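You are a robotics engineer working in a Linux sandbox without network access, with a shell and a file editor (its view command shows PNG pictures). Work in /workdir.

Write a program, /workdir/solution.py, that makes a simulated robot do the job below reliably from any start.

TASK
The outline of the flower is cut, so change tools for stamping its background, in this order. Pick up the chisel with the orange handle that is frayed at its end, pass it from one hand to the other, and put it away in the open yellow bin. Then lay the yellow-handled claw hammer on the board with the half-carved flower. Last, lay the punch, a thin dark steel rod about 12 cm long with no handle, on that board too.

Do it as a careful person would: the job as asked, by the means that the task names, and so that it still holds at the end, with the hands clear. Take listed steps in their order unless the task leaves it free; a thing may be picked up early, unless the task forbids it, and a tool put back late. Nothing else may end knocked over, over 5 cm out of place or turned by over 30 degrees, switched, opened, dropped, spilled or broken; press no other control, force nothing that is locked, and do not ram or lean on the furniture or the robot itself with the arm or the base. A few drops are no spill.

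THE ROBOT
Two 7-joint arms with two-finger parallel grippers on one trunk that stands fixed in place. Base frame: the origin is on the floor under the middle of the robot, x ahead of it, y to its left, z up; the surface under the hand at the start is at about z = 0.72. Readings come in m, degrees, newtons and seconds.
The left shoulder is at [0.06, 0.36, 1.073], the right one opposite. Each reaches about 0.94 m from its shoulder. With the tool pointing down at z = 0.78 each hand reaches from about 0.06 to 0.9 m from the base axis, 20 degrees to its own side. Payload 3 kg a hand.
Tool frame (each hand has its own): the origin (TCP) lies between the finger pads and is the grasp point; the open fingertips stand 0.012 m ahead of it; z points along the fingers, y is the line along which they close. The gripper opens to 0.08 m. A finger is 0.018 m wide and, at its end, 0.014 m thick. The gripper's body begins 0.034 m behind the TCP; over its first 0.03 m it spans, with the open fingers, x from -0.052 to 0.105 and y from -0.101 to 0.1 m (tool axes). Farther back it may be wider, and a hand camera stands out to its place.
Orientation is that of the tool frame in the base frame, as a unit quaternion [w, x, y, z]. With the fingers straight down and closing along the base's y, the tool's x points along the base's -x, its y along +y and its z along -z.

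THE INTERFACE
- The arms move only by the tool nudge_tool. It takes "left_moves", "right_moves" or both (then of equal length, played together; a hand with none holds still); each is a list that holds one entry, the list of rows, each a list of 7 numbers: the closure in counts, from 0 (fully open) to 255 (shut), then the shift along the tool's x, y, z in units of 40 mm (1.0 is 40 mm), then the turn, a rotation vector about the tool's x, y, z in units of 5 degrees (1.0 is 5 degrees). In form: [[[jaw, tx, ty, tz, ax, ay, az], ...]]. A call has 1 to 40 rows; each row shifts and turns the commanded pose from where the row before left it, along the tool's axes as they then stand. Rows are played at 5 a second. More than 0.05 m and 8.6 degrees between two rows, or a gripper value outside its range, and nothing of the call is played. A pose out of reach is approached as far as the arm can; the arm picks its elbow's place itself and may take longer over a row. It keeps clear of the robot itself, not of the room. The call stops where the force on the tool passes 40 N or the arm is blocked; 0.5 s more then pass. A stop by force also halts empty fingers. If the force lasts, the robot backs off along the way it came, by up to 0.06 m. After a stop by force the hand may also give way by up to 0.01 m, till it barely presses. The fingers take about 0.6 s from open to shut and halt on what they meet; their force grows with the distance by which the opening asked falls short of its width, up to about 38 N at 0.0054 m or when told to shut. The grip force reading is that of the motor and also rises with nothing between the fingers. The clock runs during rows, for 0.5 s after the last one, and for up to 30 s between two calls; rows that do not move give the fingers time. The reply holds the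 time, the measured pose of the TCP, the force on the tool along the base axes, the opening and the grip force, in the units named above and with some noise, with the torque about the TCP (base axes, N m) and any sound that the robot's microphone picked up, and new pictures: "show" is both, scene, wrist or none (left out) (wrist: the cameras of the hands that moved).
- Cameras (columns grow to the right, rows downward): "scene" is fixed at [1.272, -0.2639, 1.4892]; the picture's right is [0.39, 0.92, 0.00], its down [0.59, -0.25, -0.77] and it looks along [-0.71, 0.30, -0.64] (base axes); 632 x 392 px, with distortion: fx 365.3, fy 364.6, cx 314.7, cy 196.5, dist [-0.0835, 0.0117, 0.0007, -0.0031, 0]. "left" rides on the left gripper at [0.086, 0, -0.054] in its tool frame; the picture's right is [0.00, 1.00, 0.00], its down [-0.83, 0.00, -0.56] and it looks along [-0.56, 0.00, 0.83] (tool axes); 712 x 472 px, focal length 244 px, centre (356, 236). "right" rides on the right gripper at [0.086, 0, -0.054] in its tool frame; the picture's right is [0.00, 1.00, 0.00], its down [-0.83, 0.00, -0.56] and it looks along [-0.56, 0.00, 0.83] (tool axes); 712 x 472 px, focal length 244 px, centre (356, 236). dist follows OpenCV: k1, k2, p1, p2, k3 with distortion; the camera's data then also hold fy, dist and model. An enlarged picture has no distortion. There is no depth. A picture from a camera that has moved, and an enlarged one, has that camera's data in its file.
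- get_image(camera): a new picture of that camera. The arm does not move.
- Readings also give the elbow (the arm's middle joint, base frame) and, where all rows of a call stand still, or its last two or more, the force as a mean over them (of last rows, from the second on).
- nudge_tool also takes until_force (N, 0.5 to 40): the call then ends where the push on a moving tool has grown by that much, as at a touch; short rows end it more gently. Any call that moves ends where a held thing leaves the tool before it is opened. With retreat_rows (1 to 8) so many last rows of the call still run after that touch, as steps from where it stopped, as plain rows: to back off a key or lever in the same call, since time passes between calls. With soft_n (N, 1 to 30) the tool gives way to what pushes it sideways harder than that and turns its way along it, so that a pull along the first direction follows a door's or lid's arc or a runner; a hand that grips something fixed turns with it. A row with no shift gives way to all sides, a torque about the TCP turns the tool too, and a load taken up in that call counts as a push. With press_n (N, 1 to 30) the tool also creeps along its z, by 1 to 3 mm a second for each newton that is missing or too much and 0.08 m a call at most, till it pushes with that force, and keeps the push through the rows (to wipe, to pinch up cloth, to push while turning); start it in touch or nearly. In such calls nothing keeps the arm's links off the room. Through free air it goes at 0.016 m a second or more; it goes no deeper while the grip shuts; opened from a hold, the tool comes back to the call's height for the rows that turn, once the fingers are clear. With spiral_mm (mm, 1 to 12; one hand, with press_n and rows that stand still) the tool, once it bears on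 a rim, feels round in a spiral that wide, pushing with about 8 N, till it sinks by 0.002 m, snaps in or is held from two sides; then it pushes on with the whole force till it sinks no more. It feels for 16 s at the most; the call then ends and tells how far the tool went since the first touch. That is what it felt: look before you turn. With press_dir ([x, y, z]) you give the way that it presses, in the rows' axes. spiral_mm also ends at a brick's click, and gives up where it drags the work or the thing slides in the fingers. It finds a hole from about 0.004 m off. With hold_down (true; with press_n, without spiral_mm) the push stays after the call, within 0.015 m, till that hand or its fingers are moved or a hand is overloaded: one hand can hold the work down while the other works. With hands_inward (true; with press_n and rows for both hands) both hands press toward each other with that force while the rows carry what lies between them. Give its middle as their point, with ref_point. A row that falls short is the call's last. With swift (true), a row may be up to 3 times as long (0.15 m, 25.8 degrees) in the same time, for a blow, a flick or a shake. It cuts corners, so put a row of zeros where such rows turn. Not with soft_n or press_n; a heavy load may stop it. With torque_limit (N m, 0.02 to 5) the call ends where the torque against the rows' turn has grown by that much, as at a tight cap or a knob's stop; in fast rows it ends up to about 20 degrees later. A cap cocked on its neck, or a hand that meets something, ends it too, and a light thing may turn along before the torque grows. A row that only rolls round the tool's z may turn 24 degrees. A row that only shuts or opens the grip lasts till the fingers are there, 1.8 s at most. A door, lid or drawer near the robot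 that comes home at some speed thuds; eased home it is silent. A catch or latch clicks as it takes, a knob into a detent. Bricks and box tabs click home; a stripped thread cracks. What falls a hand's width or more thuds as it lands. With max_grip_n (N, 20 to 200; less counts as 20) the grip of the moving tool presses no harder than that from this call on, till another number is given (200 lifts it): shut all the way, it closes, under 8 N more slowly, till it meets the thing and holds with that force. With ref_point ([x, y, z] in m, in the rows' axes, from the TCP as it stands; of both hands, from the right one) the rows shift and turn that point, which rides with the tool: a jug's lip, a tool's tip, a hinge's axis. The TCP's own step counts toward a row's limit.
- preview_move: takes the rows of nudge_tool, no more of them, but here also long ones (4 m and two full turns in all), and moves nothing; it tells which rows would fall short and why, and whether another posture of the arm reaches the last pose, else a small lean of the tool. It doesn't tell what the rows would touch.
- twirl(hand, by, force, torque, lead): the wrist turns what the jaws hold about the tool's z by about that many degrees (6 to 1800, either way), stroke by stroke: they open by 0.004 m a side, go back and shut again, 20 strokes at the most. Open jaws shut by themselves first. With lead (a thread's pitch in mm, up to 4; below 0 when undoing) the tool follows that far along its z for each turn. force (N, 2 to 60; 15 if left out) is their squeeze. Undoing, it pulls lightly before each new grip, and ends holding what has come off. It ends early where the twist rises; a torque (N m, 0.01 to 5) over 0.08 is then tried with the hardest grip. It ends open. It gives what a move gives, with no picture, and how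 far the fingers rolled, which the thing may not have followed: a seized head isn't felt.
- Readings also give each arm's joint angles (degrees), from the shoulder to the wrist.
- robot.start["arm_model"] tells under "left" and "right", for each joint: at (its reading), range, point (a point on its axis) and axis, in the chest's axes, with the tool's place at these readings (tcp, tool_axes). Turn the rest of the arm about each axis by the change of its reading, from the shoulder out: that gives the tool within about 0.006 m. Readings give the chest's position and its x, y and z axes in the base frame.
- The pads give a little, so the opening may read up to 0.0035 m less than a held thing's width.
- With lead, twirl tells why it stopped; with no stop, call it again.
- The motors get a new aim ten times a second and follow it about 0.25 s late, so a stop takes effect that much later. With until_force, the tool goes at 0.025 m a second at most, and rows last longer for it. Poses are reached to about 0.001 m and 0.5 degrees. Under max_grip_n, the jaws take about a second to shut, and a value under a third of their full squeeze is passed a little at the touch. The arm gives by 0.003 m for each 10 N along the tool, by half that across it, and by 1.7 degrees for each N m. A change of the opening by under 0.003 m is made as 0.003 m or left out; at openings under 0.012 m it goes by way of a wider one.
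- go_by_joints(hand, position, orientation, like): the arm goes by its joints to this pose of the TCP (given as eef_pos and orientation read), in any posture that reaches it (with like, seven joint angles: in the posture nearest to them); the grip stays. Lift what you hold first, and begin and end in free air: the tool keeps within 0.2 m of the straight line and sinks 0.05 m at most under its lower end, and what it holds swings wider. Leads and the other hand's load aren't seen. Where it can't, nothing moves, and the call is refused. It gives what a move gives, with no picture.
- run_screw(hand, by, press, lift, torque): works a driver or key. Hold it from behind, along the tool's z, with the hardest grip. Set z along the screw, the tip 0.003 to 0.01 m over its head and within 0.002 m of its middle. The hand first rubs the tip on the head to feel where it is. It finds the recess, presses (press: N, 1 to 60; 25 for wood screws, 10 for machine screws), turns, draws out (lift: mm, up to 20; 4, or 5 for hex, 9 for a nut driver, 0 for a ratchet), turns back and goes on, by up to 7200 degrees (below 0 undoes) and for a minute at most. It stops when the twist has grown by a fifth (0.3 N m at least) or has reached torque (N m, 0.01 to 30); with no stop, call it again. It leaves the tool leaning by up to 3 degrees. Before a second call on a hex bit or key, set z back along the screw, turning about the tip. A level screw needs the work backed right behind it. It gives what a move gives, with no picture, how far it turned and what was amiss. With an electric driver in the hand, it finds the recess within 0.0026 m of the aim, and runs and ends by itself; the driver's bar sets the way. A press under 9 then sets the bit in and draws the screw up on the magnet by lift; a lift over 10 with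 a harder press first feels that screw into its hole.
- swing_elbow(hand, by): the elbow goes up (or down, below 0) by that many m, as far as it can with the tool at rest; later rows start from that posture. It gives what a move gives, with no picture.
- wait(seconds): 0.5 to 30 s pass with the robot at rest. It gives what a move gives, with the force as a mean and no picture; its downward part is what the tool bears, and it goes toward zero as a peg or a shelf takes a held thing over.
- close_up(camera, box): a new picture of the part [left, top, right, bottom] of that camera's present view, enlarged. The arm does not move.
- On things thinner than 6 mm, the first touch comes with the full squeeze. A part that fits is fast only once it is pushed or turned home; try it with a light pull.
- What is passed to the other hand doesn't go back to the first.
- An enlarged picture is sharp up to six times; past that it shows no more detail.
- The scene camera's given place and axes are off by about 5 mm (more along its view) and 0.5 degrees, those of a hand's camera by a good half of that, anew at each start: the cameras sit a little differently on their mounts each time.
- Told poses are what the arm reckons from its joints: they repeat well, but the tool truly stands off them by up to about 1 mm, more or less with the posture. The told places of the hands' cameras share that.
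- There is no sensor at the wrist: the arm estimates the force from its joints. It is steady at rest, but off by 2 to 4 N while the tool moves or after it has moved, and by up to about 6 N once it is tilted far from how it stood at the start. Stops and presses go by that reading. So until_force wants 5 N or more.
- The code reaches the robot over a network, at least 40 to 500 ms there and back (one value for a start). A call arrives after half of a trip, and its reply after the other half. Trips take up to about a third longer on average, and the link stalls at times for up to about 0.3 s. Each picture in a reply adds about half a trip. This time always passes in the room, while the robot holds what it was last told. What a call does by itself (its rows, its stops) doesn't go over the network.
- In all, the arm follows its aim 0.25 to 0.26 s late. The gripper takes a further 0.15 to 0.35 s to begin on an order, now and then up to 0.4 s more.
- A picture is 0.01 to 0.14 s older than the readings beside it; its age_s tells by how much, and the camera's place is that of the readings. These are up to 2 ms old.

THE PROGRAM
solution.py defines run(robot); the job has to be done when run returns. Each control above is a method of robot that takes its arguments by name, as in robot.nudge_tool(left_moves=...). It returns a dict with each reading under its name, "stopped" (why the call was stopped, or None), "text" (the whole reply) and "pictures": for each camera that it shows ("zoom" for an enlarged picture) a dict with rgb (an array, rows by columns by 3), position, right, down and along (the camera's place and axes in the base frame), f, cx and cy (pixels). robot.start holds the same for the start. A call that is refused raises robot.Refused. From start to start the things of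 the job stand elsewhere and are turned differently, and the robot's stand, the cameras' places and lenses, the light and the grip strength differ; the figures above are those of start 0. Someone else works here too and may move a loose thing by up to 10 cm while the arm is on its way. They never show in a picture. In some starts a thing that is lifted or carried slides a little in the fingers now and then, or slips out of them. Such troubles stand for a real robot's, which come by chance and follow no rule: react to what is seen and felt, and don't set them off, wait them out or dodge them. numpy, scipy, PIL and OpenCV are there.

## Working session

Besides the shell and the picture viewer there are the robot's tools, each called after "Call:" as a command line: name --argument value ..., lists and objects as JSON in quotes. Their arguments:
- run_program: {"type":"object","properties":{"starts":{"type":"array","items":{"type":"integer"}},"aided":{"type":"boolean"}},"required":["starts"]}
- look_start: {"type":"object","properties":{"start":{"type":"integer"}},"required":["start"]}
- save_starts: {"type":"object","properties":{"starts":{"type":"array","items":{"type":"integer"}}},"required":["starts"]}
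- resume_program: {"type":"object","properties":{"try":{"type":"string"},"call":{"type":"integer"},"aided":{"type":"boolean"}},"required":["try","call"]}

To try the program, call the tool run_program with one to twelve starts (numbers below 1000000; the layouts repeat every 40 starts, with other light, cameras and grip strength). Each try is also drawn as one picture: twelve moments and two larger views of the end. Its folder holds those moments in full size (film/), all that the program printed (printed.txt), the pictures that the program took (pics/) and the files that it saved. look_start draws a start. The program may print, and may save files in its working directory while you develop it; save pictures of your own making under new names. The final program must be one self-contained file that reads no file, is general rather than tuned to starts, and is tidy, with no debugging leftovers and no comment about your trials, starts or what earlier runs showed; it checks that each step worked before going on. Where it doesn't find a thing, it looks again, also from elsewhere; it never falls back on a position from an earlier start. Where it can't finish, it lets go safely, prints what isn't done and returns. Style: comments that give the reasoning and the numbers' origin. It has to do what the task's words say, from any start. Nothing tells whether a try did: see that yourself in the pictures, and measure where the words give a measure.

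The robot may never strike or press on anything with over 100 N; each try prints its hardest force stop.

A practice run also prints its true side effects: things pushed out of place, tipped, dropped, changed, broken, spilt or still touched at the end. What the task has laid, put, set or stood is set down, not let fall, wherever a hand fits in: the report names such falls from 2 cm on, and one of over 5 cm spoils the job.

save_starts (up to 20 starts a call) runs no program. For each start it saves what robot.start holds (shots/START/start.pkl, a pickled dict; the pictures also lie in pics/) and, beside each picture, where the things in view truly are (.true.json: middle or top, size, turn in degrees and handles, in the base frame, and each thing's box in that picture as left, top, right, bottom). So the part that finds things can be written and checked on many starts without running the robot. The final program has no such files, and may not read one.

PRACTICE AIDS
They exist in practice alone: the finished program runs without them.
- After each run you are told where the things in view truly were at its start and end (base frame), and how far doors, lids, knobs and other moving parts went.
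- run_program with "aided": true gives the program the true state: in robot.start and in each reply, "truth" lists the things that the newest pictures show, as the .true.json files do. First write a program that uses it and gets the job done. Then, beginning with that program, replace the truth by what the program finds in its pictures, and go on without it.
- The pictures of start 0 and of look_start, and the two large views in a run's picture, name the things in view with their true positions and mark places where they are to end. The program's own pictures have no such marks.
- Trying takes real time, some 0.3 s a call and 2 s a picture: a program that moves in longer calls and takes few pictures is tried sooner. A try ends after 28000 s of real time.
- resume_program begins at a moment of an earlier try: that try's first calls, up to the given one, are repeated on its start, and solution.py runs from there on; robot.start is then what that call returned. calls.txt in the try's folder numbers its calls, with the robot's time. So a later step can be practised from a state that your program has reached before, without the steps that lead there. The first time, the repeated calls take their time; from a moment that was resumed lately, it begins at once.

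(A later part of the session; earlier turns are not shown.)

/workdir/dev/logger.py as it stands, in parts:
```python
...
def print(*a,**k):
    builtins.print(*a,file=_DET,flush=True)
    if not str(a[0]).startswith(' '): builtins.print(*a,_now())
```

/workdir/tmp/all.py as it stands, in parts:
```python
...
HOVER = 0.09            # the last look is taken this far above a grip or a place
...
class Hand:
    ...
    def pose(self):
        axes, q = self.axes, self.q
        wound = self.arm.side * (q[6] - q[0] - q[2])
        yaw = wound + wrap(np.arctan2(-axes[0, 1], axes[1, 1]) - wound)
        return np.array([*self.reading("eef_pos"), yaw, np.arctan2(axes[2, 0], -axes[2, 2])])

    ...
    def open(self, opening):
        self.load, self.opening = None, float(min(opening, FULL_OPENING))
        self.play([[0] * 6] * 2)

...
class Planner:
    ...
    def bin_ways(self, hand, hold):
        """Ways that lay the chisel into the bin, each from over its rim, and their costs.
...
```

```bash
cd /workdir && cat src/40_hand.py src/50_plan.py
```

```text
# ---------------------------------------------------------------------------
# Moving a hand
# ---------------------------------------------------------------------------

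# Shut on nothing, the fingers read under 0.0005 m; the blade's flat is 0.003 m.
EMPTY = 0.0008


class Hand:
    """One arm: its readings, its rows, its fingers and what they hold."""

    def __init__(self, robot, readings, name):
        self.robot, self.readings, self.name = robot, readings, name
        self.arm = Arm(robot.start, name)
        self.opening = FULL_OPENING
        self.load = self.hold = None
        self.taken_from = None  # a pose at which the load can be put back
        self.failed = []        # poses at which the hand was held up

    def reading(self, what):
        return np.array(self.readings[f"{self.name}_{what}"], float)

    @property
    def q(self):
        return np.radians(self.reading("joint angles"))

    @property
    def width(self):
        return float(self.reading("grip_width"))

    @property
    def axes(self):
        return Rotation.from_quat(np.roll(self.reading("orientation"), -1)).as_matrix()

    @property
    def pose(self):
        axes, q = self.axes, self.q
        wound = self.arm.side * (q[6] - q[0] - q[2])
        yaw = wound + wrap(np.arctan2(-axes[0, 1], axes[1, 1]) - wound)
        return np.array([*self.reading("eef_pos"), yaw, np.arctan2(axes[2, 0], -axes[2, 2])])

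    @property
    def carry_height(self):
        """High enough to clear the board by 0.02 m even with a load that has swung round."""
        return max(CARRY, BOARD_TOP + 0.022 + self.load.hang(self.hold)) if self.load else CARRY

    def picture(self):
        return self.robot.get_image(camera=self.name)["pictures"][self.name]

    def play(self, rows, **options):
        """Play rows of shifts and turns; returns why they were stopped, if they were."""
        jaw = 255 * (1 - self.opening / FULL_OPENING)
        rows = [[jaw, *map(float, row)] for row in rows]
        for first in range(0, len(rows), 40):
            before = self.pose
            try:
                self.readings.update(self.robot.nudge_tool(
                    **{f"{self.name}_moves": [rows[first:first + 40]]}, **options))
            except self.robot.Refused as refusal:
                raise Setback(f"a move was refused: {refusal}") from None
            self.check_load(before)
            if self.readings["stopped"]:
                return self.readings["stopped"]
        return None

    def check_load(self, *earlier):
        if self.load and self.width < EMPTY:
            tool, self.load = self.load, None
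            raise Slip(tool, [held_pose(pose, self.hold)[:2] for pose in (self.pose, *earlier)])

    def move(self, way, step, turn, **options):
        """Go through the poses of way in straight lines, in rows of at most step and turn."""
        last, axes, rows = self.pose, self.axes, []
        for goal in way:
            change = goal - last
            count = int(max(np.linalg.norm(change[:3]) / step,
                            np.linalg.norm(change[3:]) / turn)) + 1
            for pose in np.linspace(last, goal, count + 1)[1:]:
                new = tool_axes(pose)
                rows.append([*axes.T @ change[:3] / count / 0.04,
                             *Rotation.from_matrix(axes.T @ new).as_rotvec() / (5 * DEG)])
                axes = new
            # The arm lags by a row; a still one keeps it from cutting the corner.
            rows.append([0] * 6)
            last = goal
        return self.play(rows, **options)

    def go(self, *way):
        """A move through free air, which has to arrive; a load is carried more gently.

        Rows count from the last aim, and that lies beyond a hand which presses on
        something. A second move makes up for it.
        """
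        pace = (0.03, 6.5 * DEG) if self.load else (0.04, 8 * DEG)
        stopped = self.move(way, *pace)
        if not stopped and np.linalg.norm(self.pose[:3] - way[-1][:3]) > 0.004:
            stopped = self.move(way[-1:], *pace)
        if stopped or np.linalg.norm(self.pose[:3] - way[-1][:3]) > 0.008:
            self.failed.append(way[-1])
            raise Setback(f"the {self.name} hand did not arrive: {stopped or 'out of reach'}")

    def feel(self, *way, force=7, creep=0.0):
        """A slow move that ends at a touch; tells whether there was one.

        7 N is safely above the reading's drift. The arm stops 0.3 s late and
        yields 0.3 mm a newton, so a last stretch on which a hard touch is to be
        expected is crept at 0.0015 m a row: that adds only 8 N.
        """
        *way, goal = way
        back = [self.pose, *way][-1] - goal
        way.append(goal + back * min(1, creep / np.linalg.norm(back[:3])))
        return bool(self.move(way, 0.02, 4 * DEG, until_force=force)
                    or creep and self.move([goal], 0.0015, 1 * DEG, until_force=force))

    def open(self, opening):
        self.load, self.opening = None, float(min(opening, FULL_OPENING))
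        self.play([[0] * 6] * 2)

    def shut(self):
        self.opening = 0.0
        self.play([[0] * 6] * 3)
        return self.width


# ---------------------------------------------------------------------------
# Choosing grips, places and routes
# ---------------------------------------------------------------------------

# How a tool may be taken: at which stations (the first is the best), with which
# pitches, how far askew (shutting turns the tool into line), and whether the
# camera may be on the side that the tool's axis points to.
Style = namedtuple("Style", "stations pitches skews either_way")
BY_HANDLE = Style([-0.04, -0.05], [15, 25, 5], [0, 10, 20, 30], False)
BY_BLADE = Style([0.078], [15, 25, 5], [0, 10, 20, 30], False)
BY_NECK = Style([-0.08, -0.088, -0.068], [0, -8, 8, 16, 24], [0, 8, 16], True)
BY_SHANK = Style([0, -0.022, 0.022, -0.042, 0.042], [0, -10, 10, 20, 30, 37],
                 [0, 15, 30, 42, 54], True)

Grip = namedtuple("Grip", "hand pose hold opening cost")


def shortfall(gap, wanted):
    """A cost that is zero at the wanted gap and one at no gap."""
    return np.maximum(1 - gap / wanted, 0) ** 2


class Planner:
    """Knows where the bin and the board are, and keeps the arms clear."""

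    def __init__(self, hands):
        self.hands = hands
        self.bin = self.board = None

    def other(self, hand):
        return next(h for h in self.hands if h is not hand)

    def support(self, xy):
        """Height of what lies under points: the bench, the board or the bin's floor."""
        z = np.full(np.shape(xy)[:-1], TABLE)
        for place, size, top in ((self.board, (BOARD_LENGTH, BOARD_WIDTH), BOARD_TOP),
                                 (self.bin, (BIN_LENGTH, BIN_WIDTH), BIN_FLOOR)):
            if place is not None:
                z[(2 * np.abs(to_local(xy, place)) < size).all(-1)] = top
        return z

    def clearance(self, hand, q, poses, load=None, alone=False):
        """Least gap of arm, fingers and load to the bin, the bench and the other arm."""
        centres, radii = hand.arm.body(q), hand.arm.spheres[:, 3]
        gap = (centres[..., 2] - radii).min(1) - TABLE
        if not alone:
            arm = self.other(hand).arm
            others = arm.body(self.other(hand).q[None])[0, arm.outline]
            apart = np.linalg.norm(centres[:, hand.arm.outline, None] - others, axis=-1)
            apart -= radii[hand.arm.outline, None] + arm.spheres[arm.outline, 3]
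            gap = np.minimum(gap, apart.min((1, 2)) - 0.02)
        if self.bin is not None:
            parts = [(centres, radii), (finger_points(poses, 0.05), 0.012)]
            if load:
                tool, hold = load
                parts.append((points_on(held_pose(poses, hold), tool.spheres), tool.spheres[:, 2]))
                swung = np.linspace(0, tool.hang(hold) - 0.015, 6)[:, None] * [0, 0, -1]
                parts.append((poses[:, None, :3] + swung, 0.015))
            for points, radius in parts:
                gap = np.minimum(gap, (gap_to_bin(points, self.bin) - radius).min(1))
        return gap

    def rate(self, hand, poses, load=None, alone=True):
        """Cost of poses for a hand: infinite out of reach or in collision."""
        q, reached = hand.arm.postures(poses)
        gap = self.clearance(hand, q, poses, load, alone)
        to_end = np.minimum(q - hand.arm.limits[:, 0], hand.arm.limits[:, 1] - q).min(1)
        # The arm is straight at 27 degrees of the elbow's joint.
        cost = (4 * shortfall(gap, 0.03) + 2 * shortfall(to_end, 20 * DEG)
                + 2 * shortfall(q[:, 3] - 27 * DEG, 25 * DEG))
        for pose in hand.failed:
            cost += 3 * (np.abs(poses - pose) < [0.03, 0.03, 0.12, 12 * DEG, 7 * DEG]).all(1)
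        return np.where(reached & (gap > 0.004), cost, np.inf)

    def route(self, hand, goals, costs, ends=None, alone=False):
        """The way to the best goal that the arm can follow from its present posture.

        The hand goes up, across and down, no higher than it must, and from the
        goal on to its end pose, if there is one. A load had better go round the
        bin than over it: what slips in there cannot be reached again. Returns
        the goal's index and the way to it.
        """
        load = (hand.load, hand.hold) if hand.load else None
        ends = goals if ends is None else ends
        order = np.argsort(costs)[:np.isfinite(costs).sum()]
        now = self.clearance(hand, hand.q[None], hand.pose[None], load, alone)[0]
        for first in range(0, min(len(order), 48), 8):
            index, rise, bend = grid(order[first:first + 8], [0, 0.05, 0.1, 0.15, 0.2, 0.28],
                                     [0, -0.25, 0.25] if load else [0]).T
            index = index.astype(int)
            start = np.tile(hand.pose, (len(index), 1))
            up, over = (at_height(poses, np.maximum(poses[:, 2], hand.carry_height + rise))
                        for poses in (start, goals[index]))
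            halfway = (up + over) / 2
            halfway[:, :2] += bend[:, None] * (over - up)[:, [1, 0]] * [-1, 1]
            corners = np.array([start, up, halfway, over, goals[index], ends[index]])
            path = np.vstack([np.linspace(a, b, count + 1)[1:]
                              for a, b, count in zip(corners, corners[1:], (4, 12, 12, 4, 4))])
            q, followed, gaps = np.tile(hand.q, (len(index), 1)), True, np.zeros(path.shape[:2])
            for step, poses in enumerate(path):
                q, reached = hand.arm.solve(poses, q, 12)
                followed = followed & reached
                gaps[step] = self.clearance(hand, q, poses, load, alone)
            clear = followed & (gaps.min(0) > min(0.003, now - 0.002)) & (gaps[-1] > 0.003)
            cost = (costs[index] + 2 * rise + np.abs(bend) + 4 * shortfall(gaps[4:28].min(0), 0.03)
                    + 2 * shortfall(gaps[28:].min(0), 0.02))
            if load:
                aside = gap_to_bin(at_height(path[..., :3], BIN_RIM), self.bin)
                cost += 8 * shortfall(np.maximum(aside, 0), 0.08).mean(0)
            if clear.any():
                best = np.where(clear, cost, np.inf).argmin()
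                way = corners[[0, 1, 2, 3, 4] if bend[best] else [0, 1, 3, 4], best]
                moves = np.abs(np.diff(way, axis=0)).max(1) > 1e-6
                return index[best], way[1:][moves] if moves.any() else way[-1:]
        raise Setback(f"no clear way for the {hand.name} hand")

    def grips(self, hand, tool, pose, style, clutter):
        """All the ways for a hand to take a tool that lies at pose, the best first."""
        skews = np.unique(np.outer([-1, 1], style.skews)) * DEG
        station, pitch, skew, turns = grid(style.stations, np.array(style.pitches) * DEG, skews,
                                           np.arange(-2, 2, 1 if style.either_way else 2)).T
        yaw = (pose[3] + skew) % (2 * np.pi) + turns * np.pi
        yaw = np.where(yaw > 2 * np.pi, yaw - 4 * np.pi, yaw)
        spot = pose[:3] + station[:, None] * axis_of(pose)
        support = pose[2] - tool.height
        # The pads' middle goes on the axis, unless a fingertip's lower corner
        # would then come within 0.002 m of what the tool lies on.
        z = np.maximum(spot[:, 2] + PAD * np.cos(pitch),
                       support + 0.002 + TIP * np.cos(pitch) + 0.008 * np.abs(np.sin(pitch)))
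        depth = (z - spot[:, 2]) / np.cos(pitch)
        poses = np.column_stack([spot[:, :2] + (depth * np.sin(pitch))[:, None] * heading(yaw),
                                 z, yaw, pitch])
        dip = np.where(turns % 2, np.pi - pose[4], pose[4]) - pitch
        # 0.012 m of play on either side covers the camera's error several times.
        width = np.array([tool.width_at(s) for s in station])
        opening = (width + 0.024) / np.cos(skew) + 0.018 * np.abs(np.tan(skew))
        opening = np.minimum(opening, FULL_OPENING)
        cost = (self.rate(hand, poses) + 15 * np.abs(station - style.stations[0])
                + (skew / (30 * DEG)) ** 2 + 0.7 * (pitch / (25 * DEG) - style.pitches[0] / 25) ** 2
                + 0.1 * np.abs(yaw - hand.pose[3])
                + 3 * clutter(finger_points(poses, opening)[:, :2]).sum(1))
        return [Grip(hand, poses[i], Hold(station[i], depth[i], dip[i]), opening[i], cost[i])
                for i in np.argsort(cost)[:np.isfinite(cost).sum()]]

    def board_places(self, hand, tool, hold, beside=None):
        """Hand poses that lay a tool on the board, and their costs.

        beside is the pose of the hammer, if it lies there already.
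        """
        if tool is HAMMER:
            spots = grid([-0.015, 0, 0.015], [-0.02, -0.01, 0, 0.01, 0.02],
                         np.add.outer([0, 180], [-8, -4, 0, 4, 8]).ravel() * DEG)
        else:
            spots = grid(np.linspace(-0.12, 0.12, 9), np.linspace(-0.064, 0.064, 17),
                         np.arange(0, 360, 10) * DEG)
        lying = tool.lying(np.column_stack([to_world(spots[:, :2], self.board),
                                            self.board[2] + spots[:, 2]]), BOARD_TOP)
        poses = holding_pose(lying, hold)
        margin = board_margin(tool, lying, self.board)
        cost = np.where(margin > 0.008, 4 * shortfall(margin, 0.03), np.inf)
        if tool is HAMMER:
            # With its handle over to the far side it leaves room for the punch.
            butt = to_local(points_on(lying, np.array([[0.1, 0]]))[:, 0], self.board)
            cost -= 15 * butt[:, 1] * np.sign(across(self.board[2])[0])
        elif beside is not None:
            keep = np.isfinite(cost)
            poses, lying, cost = poses[keep], lying[keep], cost[keep]
            parts = np.concatenate([points_on(lying, tool.spheres), finger_points(poses, 0.024),
                                    low_corners(poses)], 1)
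            apart = np.linalg.norm(parts[:, :, None] - points_on(beside, HAMMER.spheres), axis=-1)
            gap = (apart - HAMMER.spheres[:, 2]).min((1, 2)) - 0.008
            cost += np.where(gap > 0.003, 4 * shortfall(gap, 0.025), np.inf)
        poses, source = windings(poses[np.isfinite(cost)])
        cost = cost[np.isfinite(cost)][source]
        return poses, cost + self.rate(hand, poses, (tool, hold))

    def bin_ways(self, hand, hold):
        """Ways that lay the chisel into the bin, each from over its rim, and their costs.

        The hand is wider than the bin, so at the end its body stays 0.002 m over
        the rim and the chisel slopes down to its butt on the floor. It is only
        0.012 m shorter than the floor, so it lies a little across. The tip is
        better at the closed end: at the other one it could catch on the low wall.
        """
        ways, costs = [], []
        slopes = np.linspace(10, 50, 161) * DEG
        for askew, end in grid(np.array([-21, -16, -10, 10, 16, 21]) * DEG, [0, np.pi]):
            yaw = self.bin[2] + end + askew
            butt = to_world([0 if end else -0.006, 0], self.bin) - 0.09 * heading(yaw)
            lasts = holding_pose(on_its_butt(butt, yaw, slopes),
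                                 hold._replace(dip=max(hold.dip, -22 * DEG)))
            palm = lasts[:, 2] + PALM * np.cos(lasts[:, 4]) - 0.018 * np.abs(np.sin(lasts[:, 4]))
            way = [lasts[np.argmax(palm > BIN_RIM + 0.002)]]
            if hold.dip < -50 * DEG:
                # Upright, it would jam. The hand leans it to 50 degrees with the butt
                # just off the floor; from there on the floor turns it in the fingers.
                leaning = on_its_butt(butt + 0.025 * heading(yaw), yaw,
                                      np.linspace(-hold.dip, 50 * DEG, 5))
                way[:0] = raised(holding_pose(leaning, hold), 0.004)
            way = np.array([at_height(way[0], BIN_RIM + CHISEL.hang(hold) + 0.025), *way])
            for winding in (0, 2 * np.pi):
                way[:, 3] = yaw % (2 * np.pi) - winding
                ways.append(way.copy())
                costs.append(1.0 * (not end) + abs(abs(askew) - 16 * DEG) / (10 * DEG))
        ways = np.array(ways)
        # Rated from a little higher, since the fingers do belong into the bin.
        rates = self.rate(hand, raised(ways, 0.06).reshape(-1, 5)).reshape(len(ways), -1)
        return ways, costs + rates.max(1)

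    def meeting(self, giver, taker):
        """Poses of the giving hand that offer the chisel upright, and their costs."""
        side = taker.arm.side
        chisel = grid([0.54, 0.6, 0.66], side * np.array([-0.24, -0.18, -0.12, -0.06, 0]),
                      [0.92, 0.95], side * np.array([60, 90, 120]) * DEG, [HANGING.dip])
        giving, taking = holding_pose(chisel, giver.hold), taking_poses(chisel)
        taking = self.rate(taker, raised(taking, 0.06).reshape(-1, 5)).reshape(len(chisel), -1)
        cost = (self.rate(giver, giving) + taking.min(1) + 5 * chisel[:, 2]
                + 2 * np.linalg.norm(giving[:, :2] - giver.pose[:2], axis=1)
                + 4 * shortfall(gap_to_bin(at_height(giving[:, :3], TABLE), self.bin), 0.3)
                + 2 * np.linalg.norm(giving[:, :2] - self.bin[:2], axis=1)
                + 0.5 * np.abs(giving[:, 3] - giver.pose[3]))
        return giving, cost

    def viewpoints(self, hand, target, distance):
        """Poses whose camera looks down on a point from about that distance."""
        yaw, pitch, lean, far = grid(np.arange(-180, 181, 30) * DEG, np.array([0, 15, 30]) * DEG,
                                     np.array([0, 15, 30]) * DEG, [1, 1.25]).T
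        # The camera looks 34 degrees off the tool's z; the fingers come in at 50.
        lean = np.minimum(lean, 36 * DEG - pitch)
        sight = np.column_stack([heading(yaw) * np.sin(lean)[:, None], -np.cos(lean)])
        camera = target - distance * far[:, None] * sight
        poses = np.column_stack([camera, yaw, pitch])
        poses[:, :3] -= tool_axes(poses) @ [0.086, 0, -0.054]
        cost = (self.rate(hand, poses) + 0.5 * np.abs(yaw - hand.pose[3]) + 2 * (far - 1)
                + np.linalg.norm(poses[:, :3] - hand.pose[:3], axis=1)
                + (lean / (35 * DEG)) ** 2 + ((lean + pitch - 25 * DEG) / (35 * DEG)) ** 2)
        if self.bin is not None and gap_to_bin(target, self.bin) > 0:
            line = np.linspace(target + [0, 0, 0.03], camera, 12, axis=1)
            cost += 3 * shortfall(np.maximum(gap_to_bin(line[:, 2:], self.bin).min(1), 0), 0.06)
        return poses, np.where(poses[:, 2] >= CARRY + 0.02, cost, np.inf)


# The chisel is passed and carried hanging from the end of its blade. That way
# it cannot swing round, and its tip stays 0.01 m short of the hand's body.
HANGING = Hold(station=0.078, depth=PAD, dip=-90 * DEG)


def on_its_butt(xy, yaw, slopes):
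    """Poses of the chisel with its butt, 0.035 m across, on the bin's floor at xy."""
    z = BIN_FLOOR + 0.0155 * np.cos(slopes) + 0.0085 * np.sin(slopes)
    poses = np.column_stack(np.broadcast_arrays(*xy, z, yaw, -slopes))
    poses[:, :3] += 0.097 * axis_of(poses)
    return poses


def taking_poses(chisel):
    """Poses that take the blade from above, closing across the giver's fingers.

    Only in that direction can the chisel have turned in them, so that is where
    the taker needs its whole opening.
    """
    poses = np.repeat(chisel[..., None, :], 4, -2)
    poses[..., :3] += HANGING.station * axis_of(poses) + [0, 0, HANGING.depth]
    poses[..., 3] = poses[..., 3] % np.pi + np.array([-1.5, -0.5, 0.5, 1.5]) * np.pi
    poses[..., 4] = 0
    return poses


def backed_off(poses, by=0.05):
    poses = np.array(poses)
    poses[..., :3] -= by * tool_axes(poses)[..., 2]
    return poses
```

```bash
cd /workdir && cat src/60_job.py
```

```text
# ---------------------------------------------------------------------------
# The job
# ---------------------------------------------------------------------------

# A camera sees 0.2 m round a spot well enough, so these spots cover the bench.
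SCAN = list(grid([0.45, 0.65, 0.85], np.linspace(-0.42, 0.54, 6)))
TRIES = 8


def count_near(spots, point, within):
    return sum(np.linalg.norm(np.subtract(spot[:2], point[:2])) < within for spot in spots)


class Job:
    def __init__(self, robot):
        readings = dict(robot.start)
        self.hands = [Hand(robot, readings, name) for name in ("left", "right")]
        self.plan = Planner(self.hands)
        self.leads = {}                  # for each tool, the spots at which to look first
        self.doubts = defaultdict(list)  # and those at which it only seemed to lie
        self.laid = {}                   # poses of the tools that were seen on the board
        self.taker = None                # the hand that the chisel was passed to

    # -- getting about --

    def holder(self, tool):
        return next((hand for hand in self.hands if hand.load is tool), None)

    def travel(self, hand, goals, costs, ends=None, alone=False):
        index, way = self.plan.route(hand, goals, costs, ends, alone)
        hand.go(*way)
        return index

    def park(self, hand):
        """Up and out to the hand's own side, where it is in nobody's way."""
        side = hand.arm.side
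        if side * hand.pose[1] < 0.42 or hand.pose[2] < 1.0:
            poses = grid([0.45], [0.5 * side], [1.05], -side * np.arange(4) * 45 * DEG, [0])
            costs = self.plan.rate(hand, poses) + np.abs(poses[:, 3] - hand.pose[3])
            self.travel(hand, poses, costs, alone=True)

    def make_room(self, hand, target):
        """Park the other hand if it is near where this one is to work."""
        other = self.plan.other(hand)
        if other.arm.side * (other.pose[1] - target[1]) < 0.45:
            self.park(other)

    def view(self, xy, distance):
        """A picture from over a spot, by the hand that is at work or else the nearer one."""
        hand = min(self.hands, key=lambda h: (not h.load, np.linalg.norm(h.arm.shoulder[:2] - xy)))
        self.make_room(hand, xy)
        self.travel(hand, *self.plan.viewpoints(hand, np.array([*xy, TABLE]), distance))
        if not hand.load and hand.opening < FULL_OPENING:
            hand.open(FULL_OPENING)
        return View(hand)

    # -- finding things --

    def survey(self):
        """Find the bin and the board, and note where each tool seems to lie.

        From 0.4 m the cameras pass high over everything.
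        """
        spots = [(0.55, 0.27), (0.85, 0.25), (0.55, -0.27), (0.85, -0.25)]
        views = [self.view(spot, 0.4) for spot in spots]
        more = iter(SCAN)
        while True:
            self.plan.bin, self.plan.board = find_box(BIN, views), find_box(BOARD, views)
            if self.plan.bin is not None and self.plan.board is not None:
                break
            spot = next(more, None)
            if spot is None:
                raise Setback("the bin or the board is nowhere to be seen")
            views = views[-3:] + [self.view(spot, 0.4)]
        for tool in (CHISEL, HAMMER, PUNCH):
            fits = [fit._replace(score=fit.score + looks_right(tool, view, fit))
                    for view in views for fit in tool_fits(tool, view, self.plan.support)[:3]]
            self.leads[tool] = [fit.where[:2] for fit in best_first(fits)[:4]]

    def search(self, tool):
        """A tool's pose and the view that showed it, or None if it is nowhere.

        Only a look from right above counts; anything like the tool that shows
        farther off is the next spot to look at. The thin punch needs a nearer look.
        """
        first = self.leads[tool][0]
        spots = self.leads[tool] + sorted(SCAN, key=lambda spot: np.linalg.norm(spot - first))
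        looked = []
        while spots:
            spot = spots.pop(0)
            if count_near(looked, spot, 0.05):
                continue
            looked.append(spot)
            try:
                view = self.view(spot, 0.25 if tool is PUNCH else 0.32)
            except Slip:
                raise
            except Setback:
                continue
            fits = [fit for fit in tool_fits(tool, view, self.plan.support)
                    if count_near(self.doubts[tool], fit.where, 0.02) < 2]
            right = [fit for fit in fits if looks_right(tool, view, fit)]
            for pose, _ in right[:1]:
                if count_near(looked, pose, 0.09) or self.in_bin(pose):
                    self.leads[tool] = [pose[:2]]
                    return pose, view
            spots[:0] = [fit.where[:2] for fit in right[:1] or fits[:2] if fit.score > 0.4]
        self.doubts[tool].clear()
        return None

    def locate(self, tool):
        found = self.search(tool)
        if not found:
            raise Setback(f"the {tool.name} is nowhere to be seen")
        return found

    def refit(self, box, view, old):
        """The place of the bin or the board in a new view; the old one if it is hidden."""
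        place = find_box(box, [view], old)
        return old if place is None else place

    def in_bin(self, pose):
        return gap_to_bin(pose[:3], self.plan.bin) < 0

    # -- picking up and setting down --

    def approach(self, hands, tool, found, style, onward):
        """Bring a hand over the best grip; onward(grip) is the cost of going on from it."""
        pose, view = found
        clutter = clutter_around(view, pose)
        choices = []
        for hand in hands:
            later, grips = {}, []
            for grip in self.plan.grips(hand, tool, pose, style, clutter):
                if grip.hold not in later and len(later) < 8:
                    later[grip.hold] = onward(grip)
                grips.append(grip._replace(cost=grip.cost + later.get(grip.hold, np.inf)))
            if any(np.isfinite(grip.cost) for grip in grips):
                choices.append(grips)
        for grips in sorted(choices, key=lambda grips: min(grip.cost for grip in grips)):
            hand, poses = grips[0].hand, np.array([grip.pose for grip in grips])
            self.make_room(hand, pose)
            try:
                index, way = self.plan.route(hand, raised(poses, HOVER),
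                                             np.array([grip.cost for grip in grips]), poses)
            except Setback:
                continue
            hand.open(grips[index].opening)
            hand.go(*way)
            return grips[index]
        raise Setback(f"no hand can take the {tool.name}")

    def pick(self, hands, tool, found, style, onward):
        """Take up a tool that was found, and return the hand that has it."""
        grip = self.approach(hands, tool, found, style, onward)
        hand, goal, pose = grip.hand, grip.pose, found[0]
        for height in (HOVER, 0.04):
            if height < HOVER:
                hand.go(raised(goal, height))
            seen = confirm(tool, View(hand), pose, self.plan.support)
            if seen is None:
                if height < HOVER:
                    print("   (low look failed)")
                    continue
                self.doubts[tool].append(pose)
                raise Setback(f"the {tool.name} is no longer where it was")
            if height == HOVER:
                goal, pose = moved_along(goal, place_of(pose), place_of(seen)), seen
        if hand.feel(goal, creep=0.005):
            if hand.pose[2] > goal[2] + 0.004:
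                hand.failed.append(goal)
                raise Setback(f"the fingers came down on something by the {tool.name}")
            hand.go(raised(hand.pose, 0.0015))
        # The pads give by up to 0.0035 m, and a blade is 0.003 m or 0.012 m by how it lies.
        width = hand.shut()
        if width < EMPTY or abs(width - tool.width_at(grip.hold.station)) > 0.008:
            hand.open(grip.opening)
            self.doubts[tool].append(pose)
            raise Setback(f"the fingers missed the {tool.name}")
        hand.load, hand.hold, hand.taken_from = tool, grip.hold, goal
        hand.go(at_height(goal, hand.carry_height))
        return hand

    def set_down(self, hand, goal):
        """Lower the load till it bears, let go and rise.

        A tool that has swung round in the fingers is levelled by what it comes down
        on; the hammer takes 12 N for that. If it jams on its end, the hand goes on
        slantwise, away from that end. The aim lies deep enough to reach the bench.
        """
        force = 12 if hand.load is HAMMER else 8
        away = (-np.sign(hand.load.heavy_end(hand.hold))
                * heading(place_of(held_pose(goal, hand.hold))[2]))
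        for _ in range(2):
            touched = hand.feel(raised(goal, -0.035), force=force, creep=0.049)
            # The pads reach 0.012 m past the TCP, so it cannot have slid down farther.
            high = hand.pose[2] - goal[2]
            if touched and high < TIP:
                hand.open(hand.width + 0.014)
                hand.go(raised(hand.pose, HOVER))
                return
            goal = goal + [*away * high / 2, 0, 0, 0]
        hand.failed.append(goal)
        raise Setback(f"the {hand.load.name} does not come to lie")

    def put_back(self, hand):
        poses = hand.taken_from[None]
        self.make_room(hand, hand.taken_from)
        self.travel(hand, at_height(poses, hand.carry_height), np.zeros(1), poses)
        self.set_down(hand, hand.taken_from)

    # -- the chisel --

    def hand_over(self, giver):
        """The giver holds the chisel upright and the other hand takes it from above."""
        taker = self.plan.other(giver)
        self.park(taker)
        self.travel(giver, *self.plan.meeting(giver, taker))
        goals = taking_poses(held_pose(giver.pose, giver.hold))
        above = raised(goals, 0.06)
        taker.open(FULL_OPENING)
        index = self.travel(taker, above, self.plan.rate(taker, above), goals)
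        giver.check_load()
        giver.hold = station_by_butt(giver)
        goal = goals[index]
        goal[:3] = taking_poses(held_pose(giver.pose, giver.hold))[0, :3]
        if taker.feel(goal):
            # The tip has met the hand's body; it belongs 0.012 m farther out.
            taker.go(raised(taker.pose, 0.012))
        if taker.shut() < EMPTY:
            taker.open(FULL_OPENING)
            taker.go(raised(goal, 0.1))
            self.park(taker)
            self.put_back(giver)
            raise Setback("the blade was missed")
        taker.load, taker.hold, self.taker = CHISEL, HANGING, taker
        taker.taken_from = at_height(goal, self.plan.support(goal[:2]) + 0.02)
        giver.open(0.06)
        giver.go(backed_off(giver.pose, 0.1))
        taker.check_load()

    def put_in_bin(self, hand):
        self.make_room(hand, self.plan.bin)
        for _ in range(4):
            planned, hold = self.plan.bin, hand.hold
            ways, costs = self.plan.bin_ways(hand, hold)
            index = self.travel(hand, ways[:, 0], costs)
            view = View(hand)
            self.plan.bin = find_box(BIN, [view], planned)
            if self.plan.bin is None:
                self.plan.bin = planned
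                self.plan.bin = self.refit(BIN, self.view(planned[:2], 0.45), planned)
                continue
            if hold.dip != HANGING.dip:
                hand.hold = dip_by_handle(hand, view)
            if about_same(planned, self.plan.bin) and abs(hand.hold.dip - hold.dip) < 10 * DEG:
                break
        else:
            raise Setback("the bin cannot be made out")
        way = moved_along(ways[index], planned, self.plan.bin)
        hand.go(way[0])
        if hold.dip == HANGING.dip:
            # The height at which the butt meets the floor tells how far the blade has slid.
            touched = hand.feel(raised(way[1], -0.025), creep=0.04)
            slid = hand.pose[2] - way[1, 2] + 0.004
            if not touched or slid > 0.03:
                hand.go(at_height(hand.pose, way[0, 2]))
                raise Setback("the chisel did not find the bin's floor")
            hand.hold = hold._replace(station=hold.station + slid)
            way = self.plan.bin_ways(hand, hand.hold)[0][index]
        if len(way) > 2:
            hand.feel(*way[1:-1], force=14)
        if hand.feel(way[-1], force=12, creep=0.006) and hand.pose[2] > way[-1, 2] + 0.004:
            hand.failed.append(way[-1])
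            hand.go(at_height(hand.pose, way[0, 2]))
            raise Setback("the chisel met something on its way into the bin")
        hand.open(hand.width + 0.02)
        self.leads[CHISEL] = [self.plan.bin[:2]]
        hand.go(raised(hand.pose, 0.1))

    def stow_chisel(self):
        """Once it has been passed, only the taking hand may pick the chisel up again."""
        if not self.holder(CHISEL):
            found = self.locate(CHISEL)
            if self.taker and self.in_bin(found[0]):
                return
            if self.taker:
                self.pick([self.taker], CHISEL, found, BY_BLADE,
                          lambda grip: self.plan.bin_ways(grip.hand, HANGING)[1].min())
                self.taker.hold = dip_by_handle(self.taker, View(self.taker))
            else:
                giver = self.pick(self.hands, CHISEL, found, BY_HANDLE, lambda grip: (
                    self.plan.bin_ways(self.plan.other(grip.hand), HANGING)[1].min()))
                giver.hold = station_by_butt(giver)
        if not self.taker:
            self.hand_over(self.holder(CHISEL))
        self.put_in_bin(self.taker)
        # The walls may hide it; it was felt on the floor, so it is in if it is nowhere else.
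        found = self.search(CHISEL)
        if found and not self.in_bin(found[0]):
            raise Setback("the chisel is not in the bin")
        if found:
            self.plan.bin = self.refit(BIN, found[1], self.plan.bin)

    # -- the hammer and the punch --

    def look_at_board(self):
        """See where the board is, and which of the tools laid on it lie within its edges.

        The hammer's outline has the claw on both sides, hence the 0.01 m of grace.
        """
        view = self.view(self.plan.board[:2], 0.32)
        self.plan.board = self.refit(BOARD, view, self.plan.board)
        for tool, pose in list(self.laid.items()):
            self.leads[tool] = [self.laid.pop(tool)[:2]]
            seen = confirm(tool, view, pose, self.plan.support)
            pose = self.locate(tool)[0] if seen is None else seen
            if board_margin(tool, pose, self.plan.board) > -0.01:
                self.laid[tool] = pose

    def lay(self, tool):
        def places(hand, hold):
            return self.plan.board_places(hand, tool, hold, self.laid.get(HAMMER))
        hand = self.holder(tool)
        if hand:
            self.look_at_board()
        else:
            self.laid.pop(tool, None)
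            hand = self.pick(self.hands, tool, self.locate(tool),
                             BY_NECK if tool is HAMMER else BY_SHANK,
                             lambda grip: places(grip.hand, grip.hold)[1].min(initial=np.inf))
        self.make_room(hand, self.plan.board)
        for _ in range(3):
            planned = self.plan.board
            poses, costs = places(hand, hand.hold)
            goal = poses[self.travel(hand, at_height(poses, hand.carry_height + 0.01), costs, poses)]
            self.plan.board = self.refit(BOARD, View(hand), planned)
            if about_same(planned, self.plan.board):
                break
        else:
            raise Setback("the board cannot be made out")
        self.set_down(hand, goal)
        self.laid[tool] = tool.lying(place_of(held_pose(hand.pose, hand.hold)), BOARD_TOP)
        self.look_at_board()
        if tool not in self.laid:
            raise Setback(f"the {tool.name} is not on the board")

    # -- the whole --

    def persist(self, step, *args):
        """Try a step till it works, and tell whether it did."""
        for _ in range(TRIES):
            try:
                step(*args)
                return True
            except Slip as slip:
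                print(f"Once more: {slip}.")
                self.leads[slip.tool] = slip.spots
            except Setback as setback:
                print(f"Once more: {setback}.")
        return False

    def work(self):
        """Do the steps in their order; returns those that are not done."""
        todo = ["putting the chisel into the bin", "laying the hammer", "laying the punch"]
        if not (self.persist(self.survey) and self.persist(self.stow_chisel)):
            return todo
        for _ in range(3):
            if not self.persist(self.lay, HAMMER):
                return todo[1:]
            if not self.persist(self.lay, PUNCH):
                return todo[2:]
            if HAMMER in self.laid:
                return []
        return todo[1:2]

    def clear_hands(self):
        for hand in self.hands:
            if hand.load:
                self.put_back(hand)
        for hand in sorted(self.hands, key=lambda hand: -hand.arm.side * hand.pose[1]):
            self.park(hand)


def run(robot):
    job = Job(robot)
    left_over = job.work()
    if not job.persist(job.clear_hands):
        left_over.append("clearing the hands")
    print(f"Not done: {', '.join(left_over)}." if left_over else "The job is done.")
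```

```bash
cd /workdir && cat dev/logger.py dev/build.sh dev/exp.sh dev/ev.py dev/data.py dev/show.py dev/util.py dev/stub.py; ls runs | tail -40; ls tmp
```

```text
# ---- development logging ----
import pickle, sys, time
NAMES={'chisel':'flat chisel with the frayed handle','hammer':'claw hammer','punch':'matting punch','bin':'offcut bin','board':'half-carved flower board'}
_LOG=[]; _T={}; _JOB=[]
np.set_printoptions(precision=3,suppress=True,linewidth=200)
def _note(r):
    for t in r.get('truth') or []:
        old=_T.get(t['name'])
        if old and np.linalg.norm(np.array(old['centre'])-t['centre'])>0.004 and not any(h.load and NAMES[h.load.name]==t['name'] for h in _JOB[0].hands) and 'pink' not in t['name'] and 'chip' not in t['name']:
            print('   MOVED',t['name'],old['centre'],old.get('yaw'),'->',t['centre'],t.get('yaw'),t.get('tilt'))
        _T[t['name']]=t
def _now(): return 't=%.0f'%_JOB[0].hands[0].readings['time_s']
def _true(n):
    t=_T.get(NAMES[n])
    if not t: return None
    y=(t['yaw']-90*(n in('hammer','bin')))*DEG; c=np.array(t['centre'][:2])
    return np.array([*(c-0.005*across(y)*(n=='hammer')),y])
def _err(n,p):
    t=_true(n)
    return '' if t is None else 'err %s'%np.round(np.r_[to_local(p,t)*1000,wrap(p[2]-t[2],np.pi if n in('board','punch') else 2*np.pi)/DEG],1)
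def _picture(h):
    r=h.robot.get_image(camera=h.name); _note(r); p=dict(r['pictures'][h.name]); hands=_JOB[0].hands
    for g in hands:
        if g.load and NAMES[g.load.name] in _T:
            t=_T[NAMES[g.load.name]]; e=held_pose(g.pose,g.hold)
            print('   inhand',g.name,g.load.name,'off',g.axes.T@(np.array(t['centre'])-e[:3]),'tilt',t['tilt'],'exp',round(abs(wrap(e[4],np.pi))/DEG),'w',g.width,_now())
    p['rgb']=cv2.imencode('.png',p['rgb'])[1]
    f=sys._getframe(2); why=[]
    while f and len(why)<3: why.append(f.f_code.co_name); f=f.f_back
    _LOG.append(dict(cam=h.name,pic=p,truth=dict(_T),seen=[t['name'] for t in r.get('truth') or []],hands=[dict(q=g.q,pose=g.pose,width=g.width,load=g.load and g.load.name,hold=g.hold and tuple(g.hold)) for g in hands],why='<'.join(why),bin=_JOB[0].plan.bin,board=_JOB[0].plan.board))
    return r['pictures'][h.name]
Hand.picture=_picture
def _wrap(owner,name,say):
    fn=owner[name] if isinstance(owner,dict) else getattr(owner,name)
    def new(*a,**k):
        out=fn(*a,**k)
        text=say(out,*a,**k)
        if text: print(' ',name,text,_now(),'pic',len(_LOG)-1)
        return out
    owner.__setitem__(name,new) if isinstance(owner,dict) else setattr(owner,name,new)
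_G=globals()
_wrap(_G,'find_box',lambda o,box,views,old=None:f"{box.colour} {o} {'' if o is None else _err(box.colour,o)}")
_wrap(_G,'tool_fits',lambda o,tool,view,s:tool.name+' '+' | '.join('%s s%.2f f%.2f'%(f.where[:2],f.score,firmness(tool,view,f.where)) for f in o[:3:2])+' '+_err(tool.name,place_of(o[0].where)))
def _conf(o,tool,view,pose,s):
    f=fit_tool(tool,view,place_of(pose),s)
    return f"{tool.name} {'OK' if o is not None else 'NO'} s{np.nanmean(tool_contrasts(tool,view,f.where[None])):.2f} shown {np.isfinite(tool_contrasts(tool,view,f.where[None])).mean():.2f} d {np.round(to_local(f.where,place_of(pose))*1000,1)} {wrap(f.where[3]-pose[3])/DEG:.1f} {_err(tool.name,place_of(f.where))}"
_wrap(_G,'confirm',_conf)
_wrap(_G,'station_by_butt',lambda o,h:'%.3f -> %.3f'%(h.hold.station,o.station))
_wrap(_G,'dip_by_handle',lambda o,h,v:'%.0f -> %.0f'%(h.hold.dip/DEG,o.dip/DEG))
_wrap(Job,'approach',lambda g,s,hands,tool,*a:f"{tool.name} {g.hand.name} {g.pose[:3]} yaw {g.pose[3]/DEG:.0f} pitch {g.pose[4]/DEG:.0f} st {g.hold.station} open {g.opening:.3f} cost {g.cost:.1f}")
_wrap(Hand,'shut',lambda o,h:f"{h.name} {o}")
_wrap(Hand,'feel',lambda o,h,*way,**k:f"{h.name} {o} dz {h.pose[2]-way[-1][2]:.4f} z {h.pose[2]:.4f} F {h.reading('force')} {k}")
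_wrap(Hand,'play',lambda o,h,rows,**k:o and not k and f"{h.name} STOPPED {o[:150]}")
_wrap(Job,'look_at_board',lambda o,s:' '.join(f"{t.name} margin {board_margin(t,p,s.plan.board):.3f}" for t,p in s.laid.items()))
_init=Job.__init__
def _new_init(s,robot):
    _init(s,robot); _JOB.append(s); _note(robot.start)
Job.__init__=_new_init
_run=run
def run(robot):
    t0=time.time()
    try: _run(robot)
    finally:
        print('real',round(time.time()-t0),'cpu',round(time.process_time()),_now())
        pickle.dump(dict(log=_LOG,start={k:v for k,v in robot.start.items() if k!='pictures'}),open('log.pkl','wb'))
# the details go to a file, so that only setbacks are shown
import builtins
_DET=open('detail.txt','w')
def print(*a,**k):
    builtins.print(*a,file=_DET,flush=True)
    if not str(a[0]).startswith(' '): builtins.print(*a,_now())
#!/bin/bash
cd /workdir
case "$1" in
 stub) cat src/00* src/10* src/20* dev/stub.py src/40* src/50* src/60* > solution.py;;
 log) cat src/[0-6]*.py dev/logger.py > solution.py;;
 *) cat src/[0-6]*.py > solution.py;;
esac
python3 -m py_compile solution.py && wc -l solution.py
#!/bin/bash
# exp.sh file : logging build with _run() replaced by the experiment
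cd /workdir
cat src/[0-6]*.py dev/logger.py $1 > solution.py
python3 -m py_compile solution.py && wc -l solution.py
import sys,types,importlib.util,glob,time
sys.path[:0]=['/workdir','/workdir/dev']
from data import *
src=''.join(open(f).read() for f in sorted(glob.glob('/workdir/src/[0-6]*.py')))
S=types.ModuleType('S'); exec(compile(src,'/workdir/tmp/all.py','exec'),S.__dict__)
open('/workdir/tmp/all.py','w').write(src)
DEG=S.DEG
def fake_hand(e):
    h=e['hands'][e['cam']=='right']
    return types.SimpleNamespace(picture=lambda:pic(e),pose=h['pose'],axes=S.tool_axes(h['pose']),width=h['width'],hold=h['hold'] and S.Hold(*h['hold']),load=h['load'] and getattr(S,h['load'].upper()))
def view(e):
    return S.View(fake_hand(e))
def place(e,n):
    t=e['truth'][NAMES[n]]; y=(t['yaw']-90*(n in('hammer','bin')))*DEG; c=np.array(t['centre'][:2])
    if n=='hammer': c=c-0.005*S.across(y)
    return np.array([*c,y])
def support(e):
    plan=S.Planner([])
    plan.bin,plan.board=(e['bin'],e['board']) if e.get('bin') is not None else (place(e,'bin'),place(e,'board'))
    return plan.support
def err(p,t,period=2*np.pi):
    return np.r_[S.to_local(p,t)*1000,S.wrap(p[2]-t[2],period)/DEG]
def draw(v,rgb,tool,pose,col=(0,255,0)):
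    for r in tool.rods:
        if r.colour:
            q=v.pixels(S.points_on(pose,np.array([r.start,r.end]))).astype(int)
            cv2.line(rgb,tuple(map(int,q[0])),tuple(map(int,q[1])),col,1); cv2.circle(rgb,tuple(map(int,q[0])),2,col,1)
np.set_printoptions(precision=2,suppress=True,linewidth=200)
import pickle,glob,cv2,numpy as np
NAMES={'chisel':'flat chisel with the frayed handle','hammer':'claw hammer','punch':'matting punch','bin':'offcut bin','board':'half-carved flower board'}
def entries(pat='*'):
    for f in sorted(glob.glob(f'/workdir/runs/{pat}/log.pkl')):
        d=pickle.load(open(f,'rb'))
        if not isinstance(d,dict) or 'log' not in d: continue
        for k,e in enumerate(d['log']):
            e['id']=f.split('/')[-2].replace('start','')+f':{k}'; e['start']=d['start']; e['k']=k
            yield e
def pic(e):
    p=dict(e['pic']); p['rgb']=cv2.imdecode(p['rgb'],1)
    for k in ('position','right','down','along'): p[k]=np.array(p[k])
    return p
import sys; sys.path.insert(0,'/workdir/dev')
from data import *
E=list(entries(sys.argv[1])); ks=list(map(int,sys.argv[2:])); ims=[]
for k in ks:
    im=pic(E[k])['rgb'][:,:,::-1].copy(); cv2.putText(im,f"{k} {E[k]['why']}",(5,18),0,0.55,(255,255,255),2); ims.append(im)
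n=2 if len(ims)<=4 else 3
while len(ims)%n: ims.append(0*ims[0])
m=np.vstack([np.hstack(ims[i:i+n]) for i in range(0,len(ims),n)])
cv2.imwrite('/workdir/tmp/m.png',m)
import json,cv2,numpy as np,pickle
def load(path):
    path=path.replace('.png','')
    p=json.load(open(path+'.json')); p['rgb']=cv2.imread(path+'.png')[:,:,::-1].copy()
    for k in ('position','right','down','along'): p[k]=np.array(p[k])
    return p
def truth(s):
    T={}
    for c in ['scene','left','right']:
        for t in json.load(open(f'/workdir/shots/{s%40}/pics/000_{c}.true.json'))['things']: T[t['name']]=t
    return dict(chisel=T['flat chisel with the frayed handle'],bin=T['offcut bin'],hammer=T['claw hammer'],board=T['half-carved flower board'],punch=T['matting punch'])
def proj(p,P):
    d=np.asarray(P)-p['position']; z=d@p['along']
    return np.stack([p['cx']+p['f']*(d@p['right'])/z,p['cy']+p['f']*(d@p['down'])/z],-1)
def ortho(p,c,yaw,z,hl,hw,res=0.00025,grid=True):
    a=np.radians(yaw); u=np.array([np.cos(a),np.sin(a),0]); v=np.array([np.sin(a),-np.cos(a),0])
    U,V=np.meshgrid(np.arange(-hl,hl,res),np.arange(-hw,hw,res))
    P=np.array([c[0],c[1],z])+U[...,None]*u+V[...,None]*v
    m=proj(p,P).astype(np.float32)-0.5
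    im=cv2.remap(p['rgb'],m[...,0],m[...,1],cv2.INTER_LINEAR)[:,:,::-1].copy()
    im=(255*(im/255.)**0.7).astype(np.uint8)
    if grid:
        for k in range(-30,31):
            x=int((k*0.01+hl)/res); y=int((k*0.01+hw)/res)
            cv2.line(im,(x,0),(x,12 if k%5 else 25),(255,255,255),1); cv2.line(im,(0,y),(12 if k%5 else 25,y),(255,255,255),1)
            if k%2==0: cv2.putText(im,str(k),(x-5,38),0,0.4,(255,255,255),1); cv2.putText(im,str(k),(28,y+4),0,0.4,(255,255,255),1)
        cv2.drawMarker(im,(int(hl/res),int(hw/res)),(0,255,0),0,10)
    return im
import pickle
NAMES={'chisel':'flat chisel with the frayed handle','hammer':'claw hammer','punch':'matting punch','bin':'offcut bin','board':'half-carved flower board'}
class Eyes:
    def __init__(s,robot,hands,plan):
        s.robot,s.hands,s.plan=robot,hands,plan; s.T={}; s.log=[]; s.note(robot.start)
    def note(s,r):
        for t in r.get('truth') or []:
            old=s.T.get(t['name'])
            if old and np.linalg.norm(np.array(old['centre'])-t['centre'])>0.004 and not any(h.load and NAMES[h.load.name]==t['name'] for h in s.hands) and 'pink' not in t['name'] and 'chip' not in t['name']:
                print('   MOVED',t['name'],old['centre'],old.get('yaw'),'->',t['centre'],t.get('yaw'),t.get('tilt'))
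            s.T[t['name']]=t
    def shot(s,cam):
        r=s.robot.get_image(camera=cam); s.note(r); p=dict(r['pictures'][cam])
        for h in s.hands:
            if h.load:
                t=s.T[NAMES[h.load.name]]; e=held_pose(h.pose,h.hold)
                off=h.axes.T@(np.array(t['centre'])-e[:3]); old=getattr(h,'off',None)
                if old is None or old[0] is not h.hold or np.linalg.norm(old[1]-off)>0.0025: print('   inhand',h.name,h.load.name,'off',np.round(off,4),'tilt',t['tilt'],'exp',round(abs(wrap(e[4],np.pi))/DEG),'w',h.width,'t',h.readings['time_s'])
                h.off=(h.hold,off)
        p['rgb']=cv2.imencode('.png',p['rgb'])[1]
        s.log.append(dict(cam=cam,pic=p,truth=dict(s.T),seen=[t['name'] for t in r['truth']],hands=[dict(q=h.q,pose=h.pose,width=h.width,load=h.load and h.load.name,hold=h.hold and tuple(h.hold)) for h in s.hands],why=__import__('sys')._getframe(2).f_code.co_name))
        pickle.dump(dict(log=s.log,start={k:v for k,v in s.robot.start.items() if k!='pictures'}),open('log.pkl','wb'))
    def look(s,hand): s.shot(hand.name)
    def scene(s): s.shot('scene')
    def find_bin(s,views,near=None):
        t=s.T[NAMES['bin']]; return np.array([*t['centre'][:2],(t['yaw']-90)*DEG])
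    def find_board(s,views,near=None):
        t=s.T[NAMES['board']]; return np.array([*t['centre'][:2],t['yaw']*DEG])
    def find(s,tool,views,near=None):
        t=s.T[NAMES[tool.name]]; y=(t['yaw']-90*(tool is HAMMER))*DEG; c=np.array(t['centre'])
        if tool is HAMMER: c[:2]-=.004*across(y)
        return np.array([*c,y,tool.dip])
    def find_hold(s,hand,views): return hand.hold
003_start0
004_start0
005_start0
006_start0
006_start1
006_start2
007_start1
008_start1
009_start1
010_start1
011_start1
012_start1
013_start0
014_start10
014_start12
014_start13
014_start3
014_start4
014_start7
015_start0
015_start10
015_start12
015_start3
016_start10
017_start10
018_start45
018_start46
019_start48
019_start49
019_start51
019_start54
019_start55
019_start56
019_start57
019_start58
019_start59
019_start60
019_start61
019_start62
020_start57
a.png
all.py
b.png
c1.py
e1.py
e10.py
e11.py
e12.py
e13.py
e14.py
e2.py
e3.py
e4.py
e5.py
e6.py
e7.py
e8.py
e9.py
m.png
o1.txt
o2.txt
o3.txt
src_old
start0.pkl
start1.pkl
start2.pkl
stat.py
t.py
t1.py
t2.py
t3.py
tf.pkl
x1.py
```

```bash
cd /workdir && python3 - <<'E'
import re
p='src/60_job.py'; s=open(p).read()
s=s.replace("""            way = self.plan.bin_ways(hand, hand.hold)[0][index]
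""","""            way = self.plan.bin_ways(hand, hand.hold)[0][index]
            way[:, 3] = hand.pose[3]
""")
s=s.replace("""                if height < HOVER:
                    print("   (low look failed)")
                    continue
""","")
open(p,'w').write(s)
E
dev/build.sh log
```

```text
1575 solution.py
```

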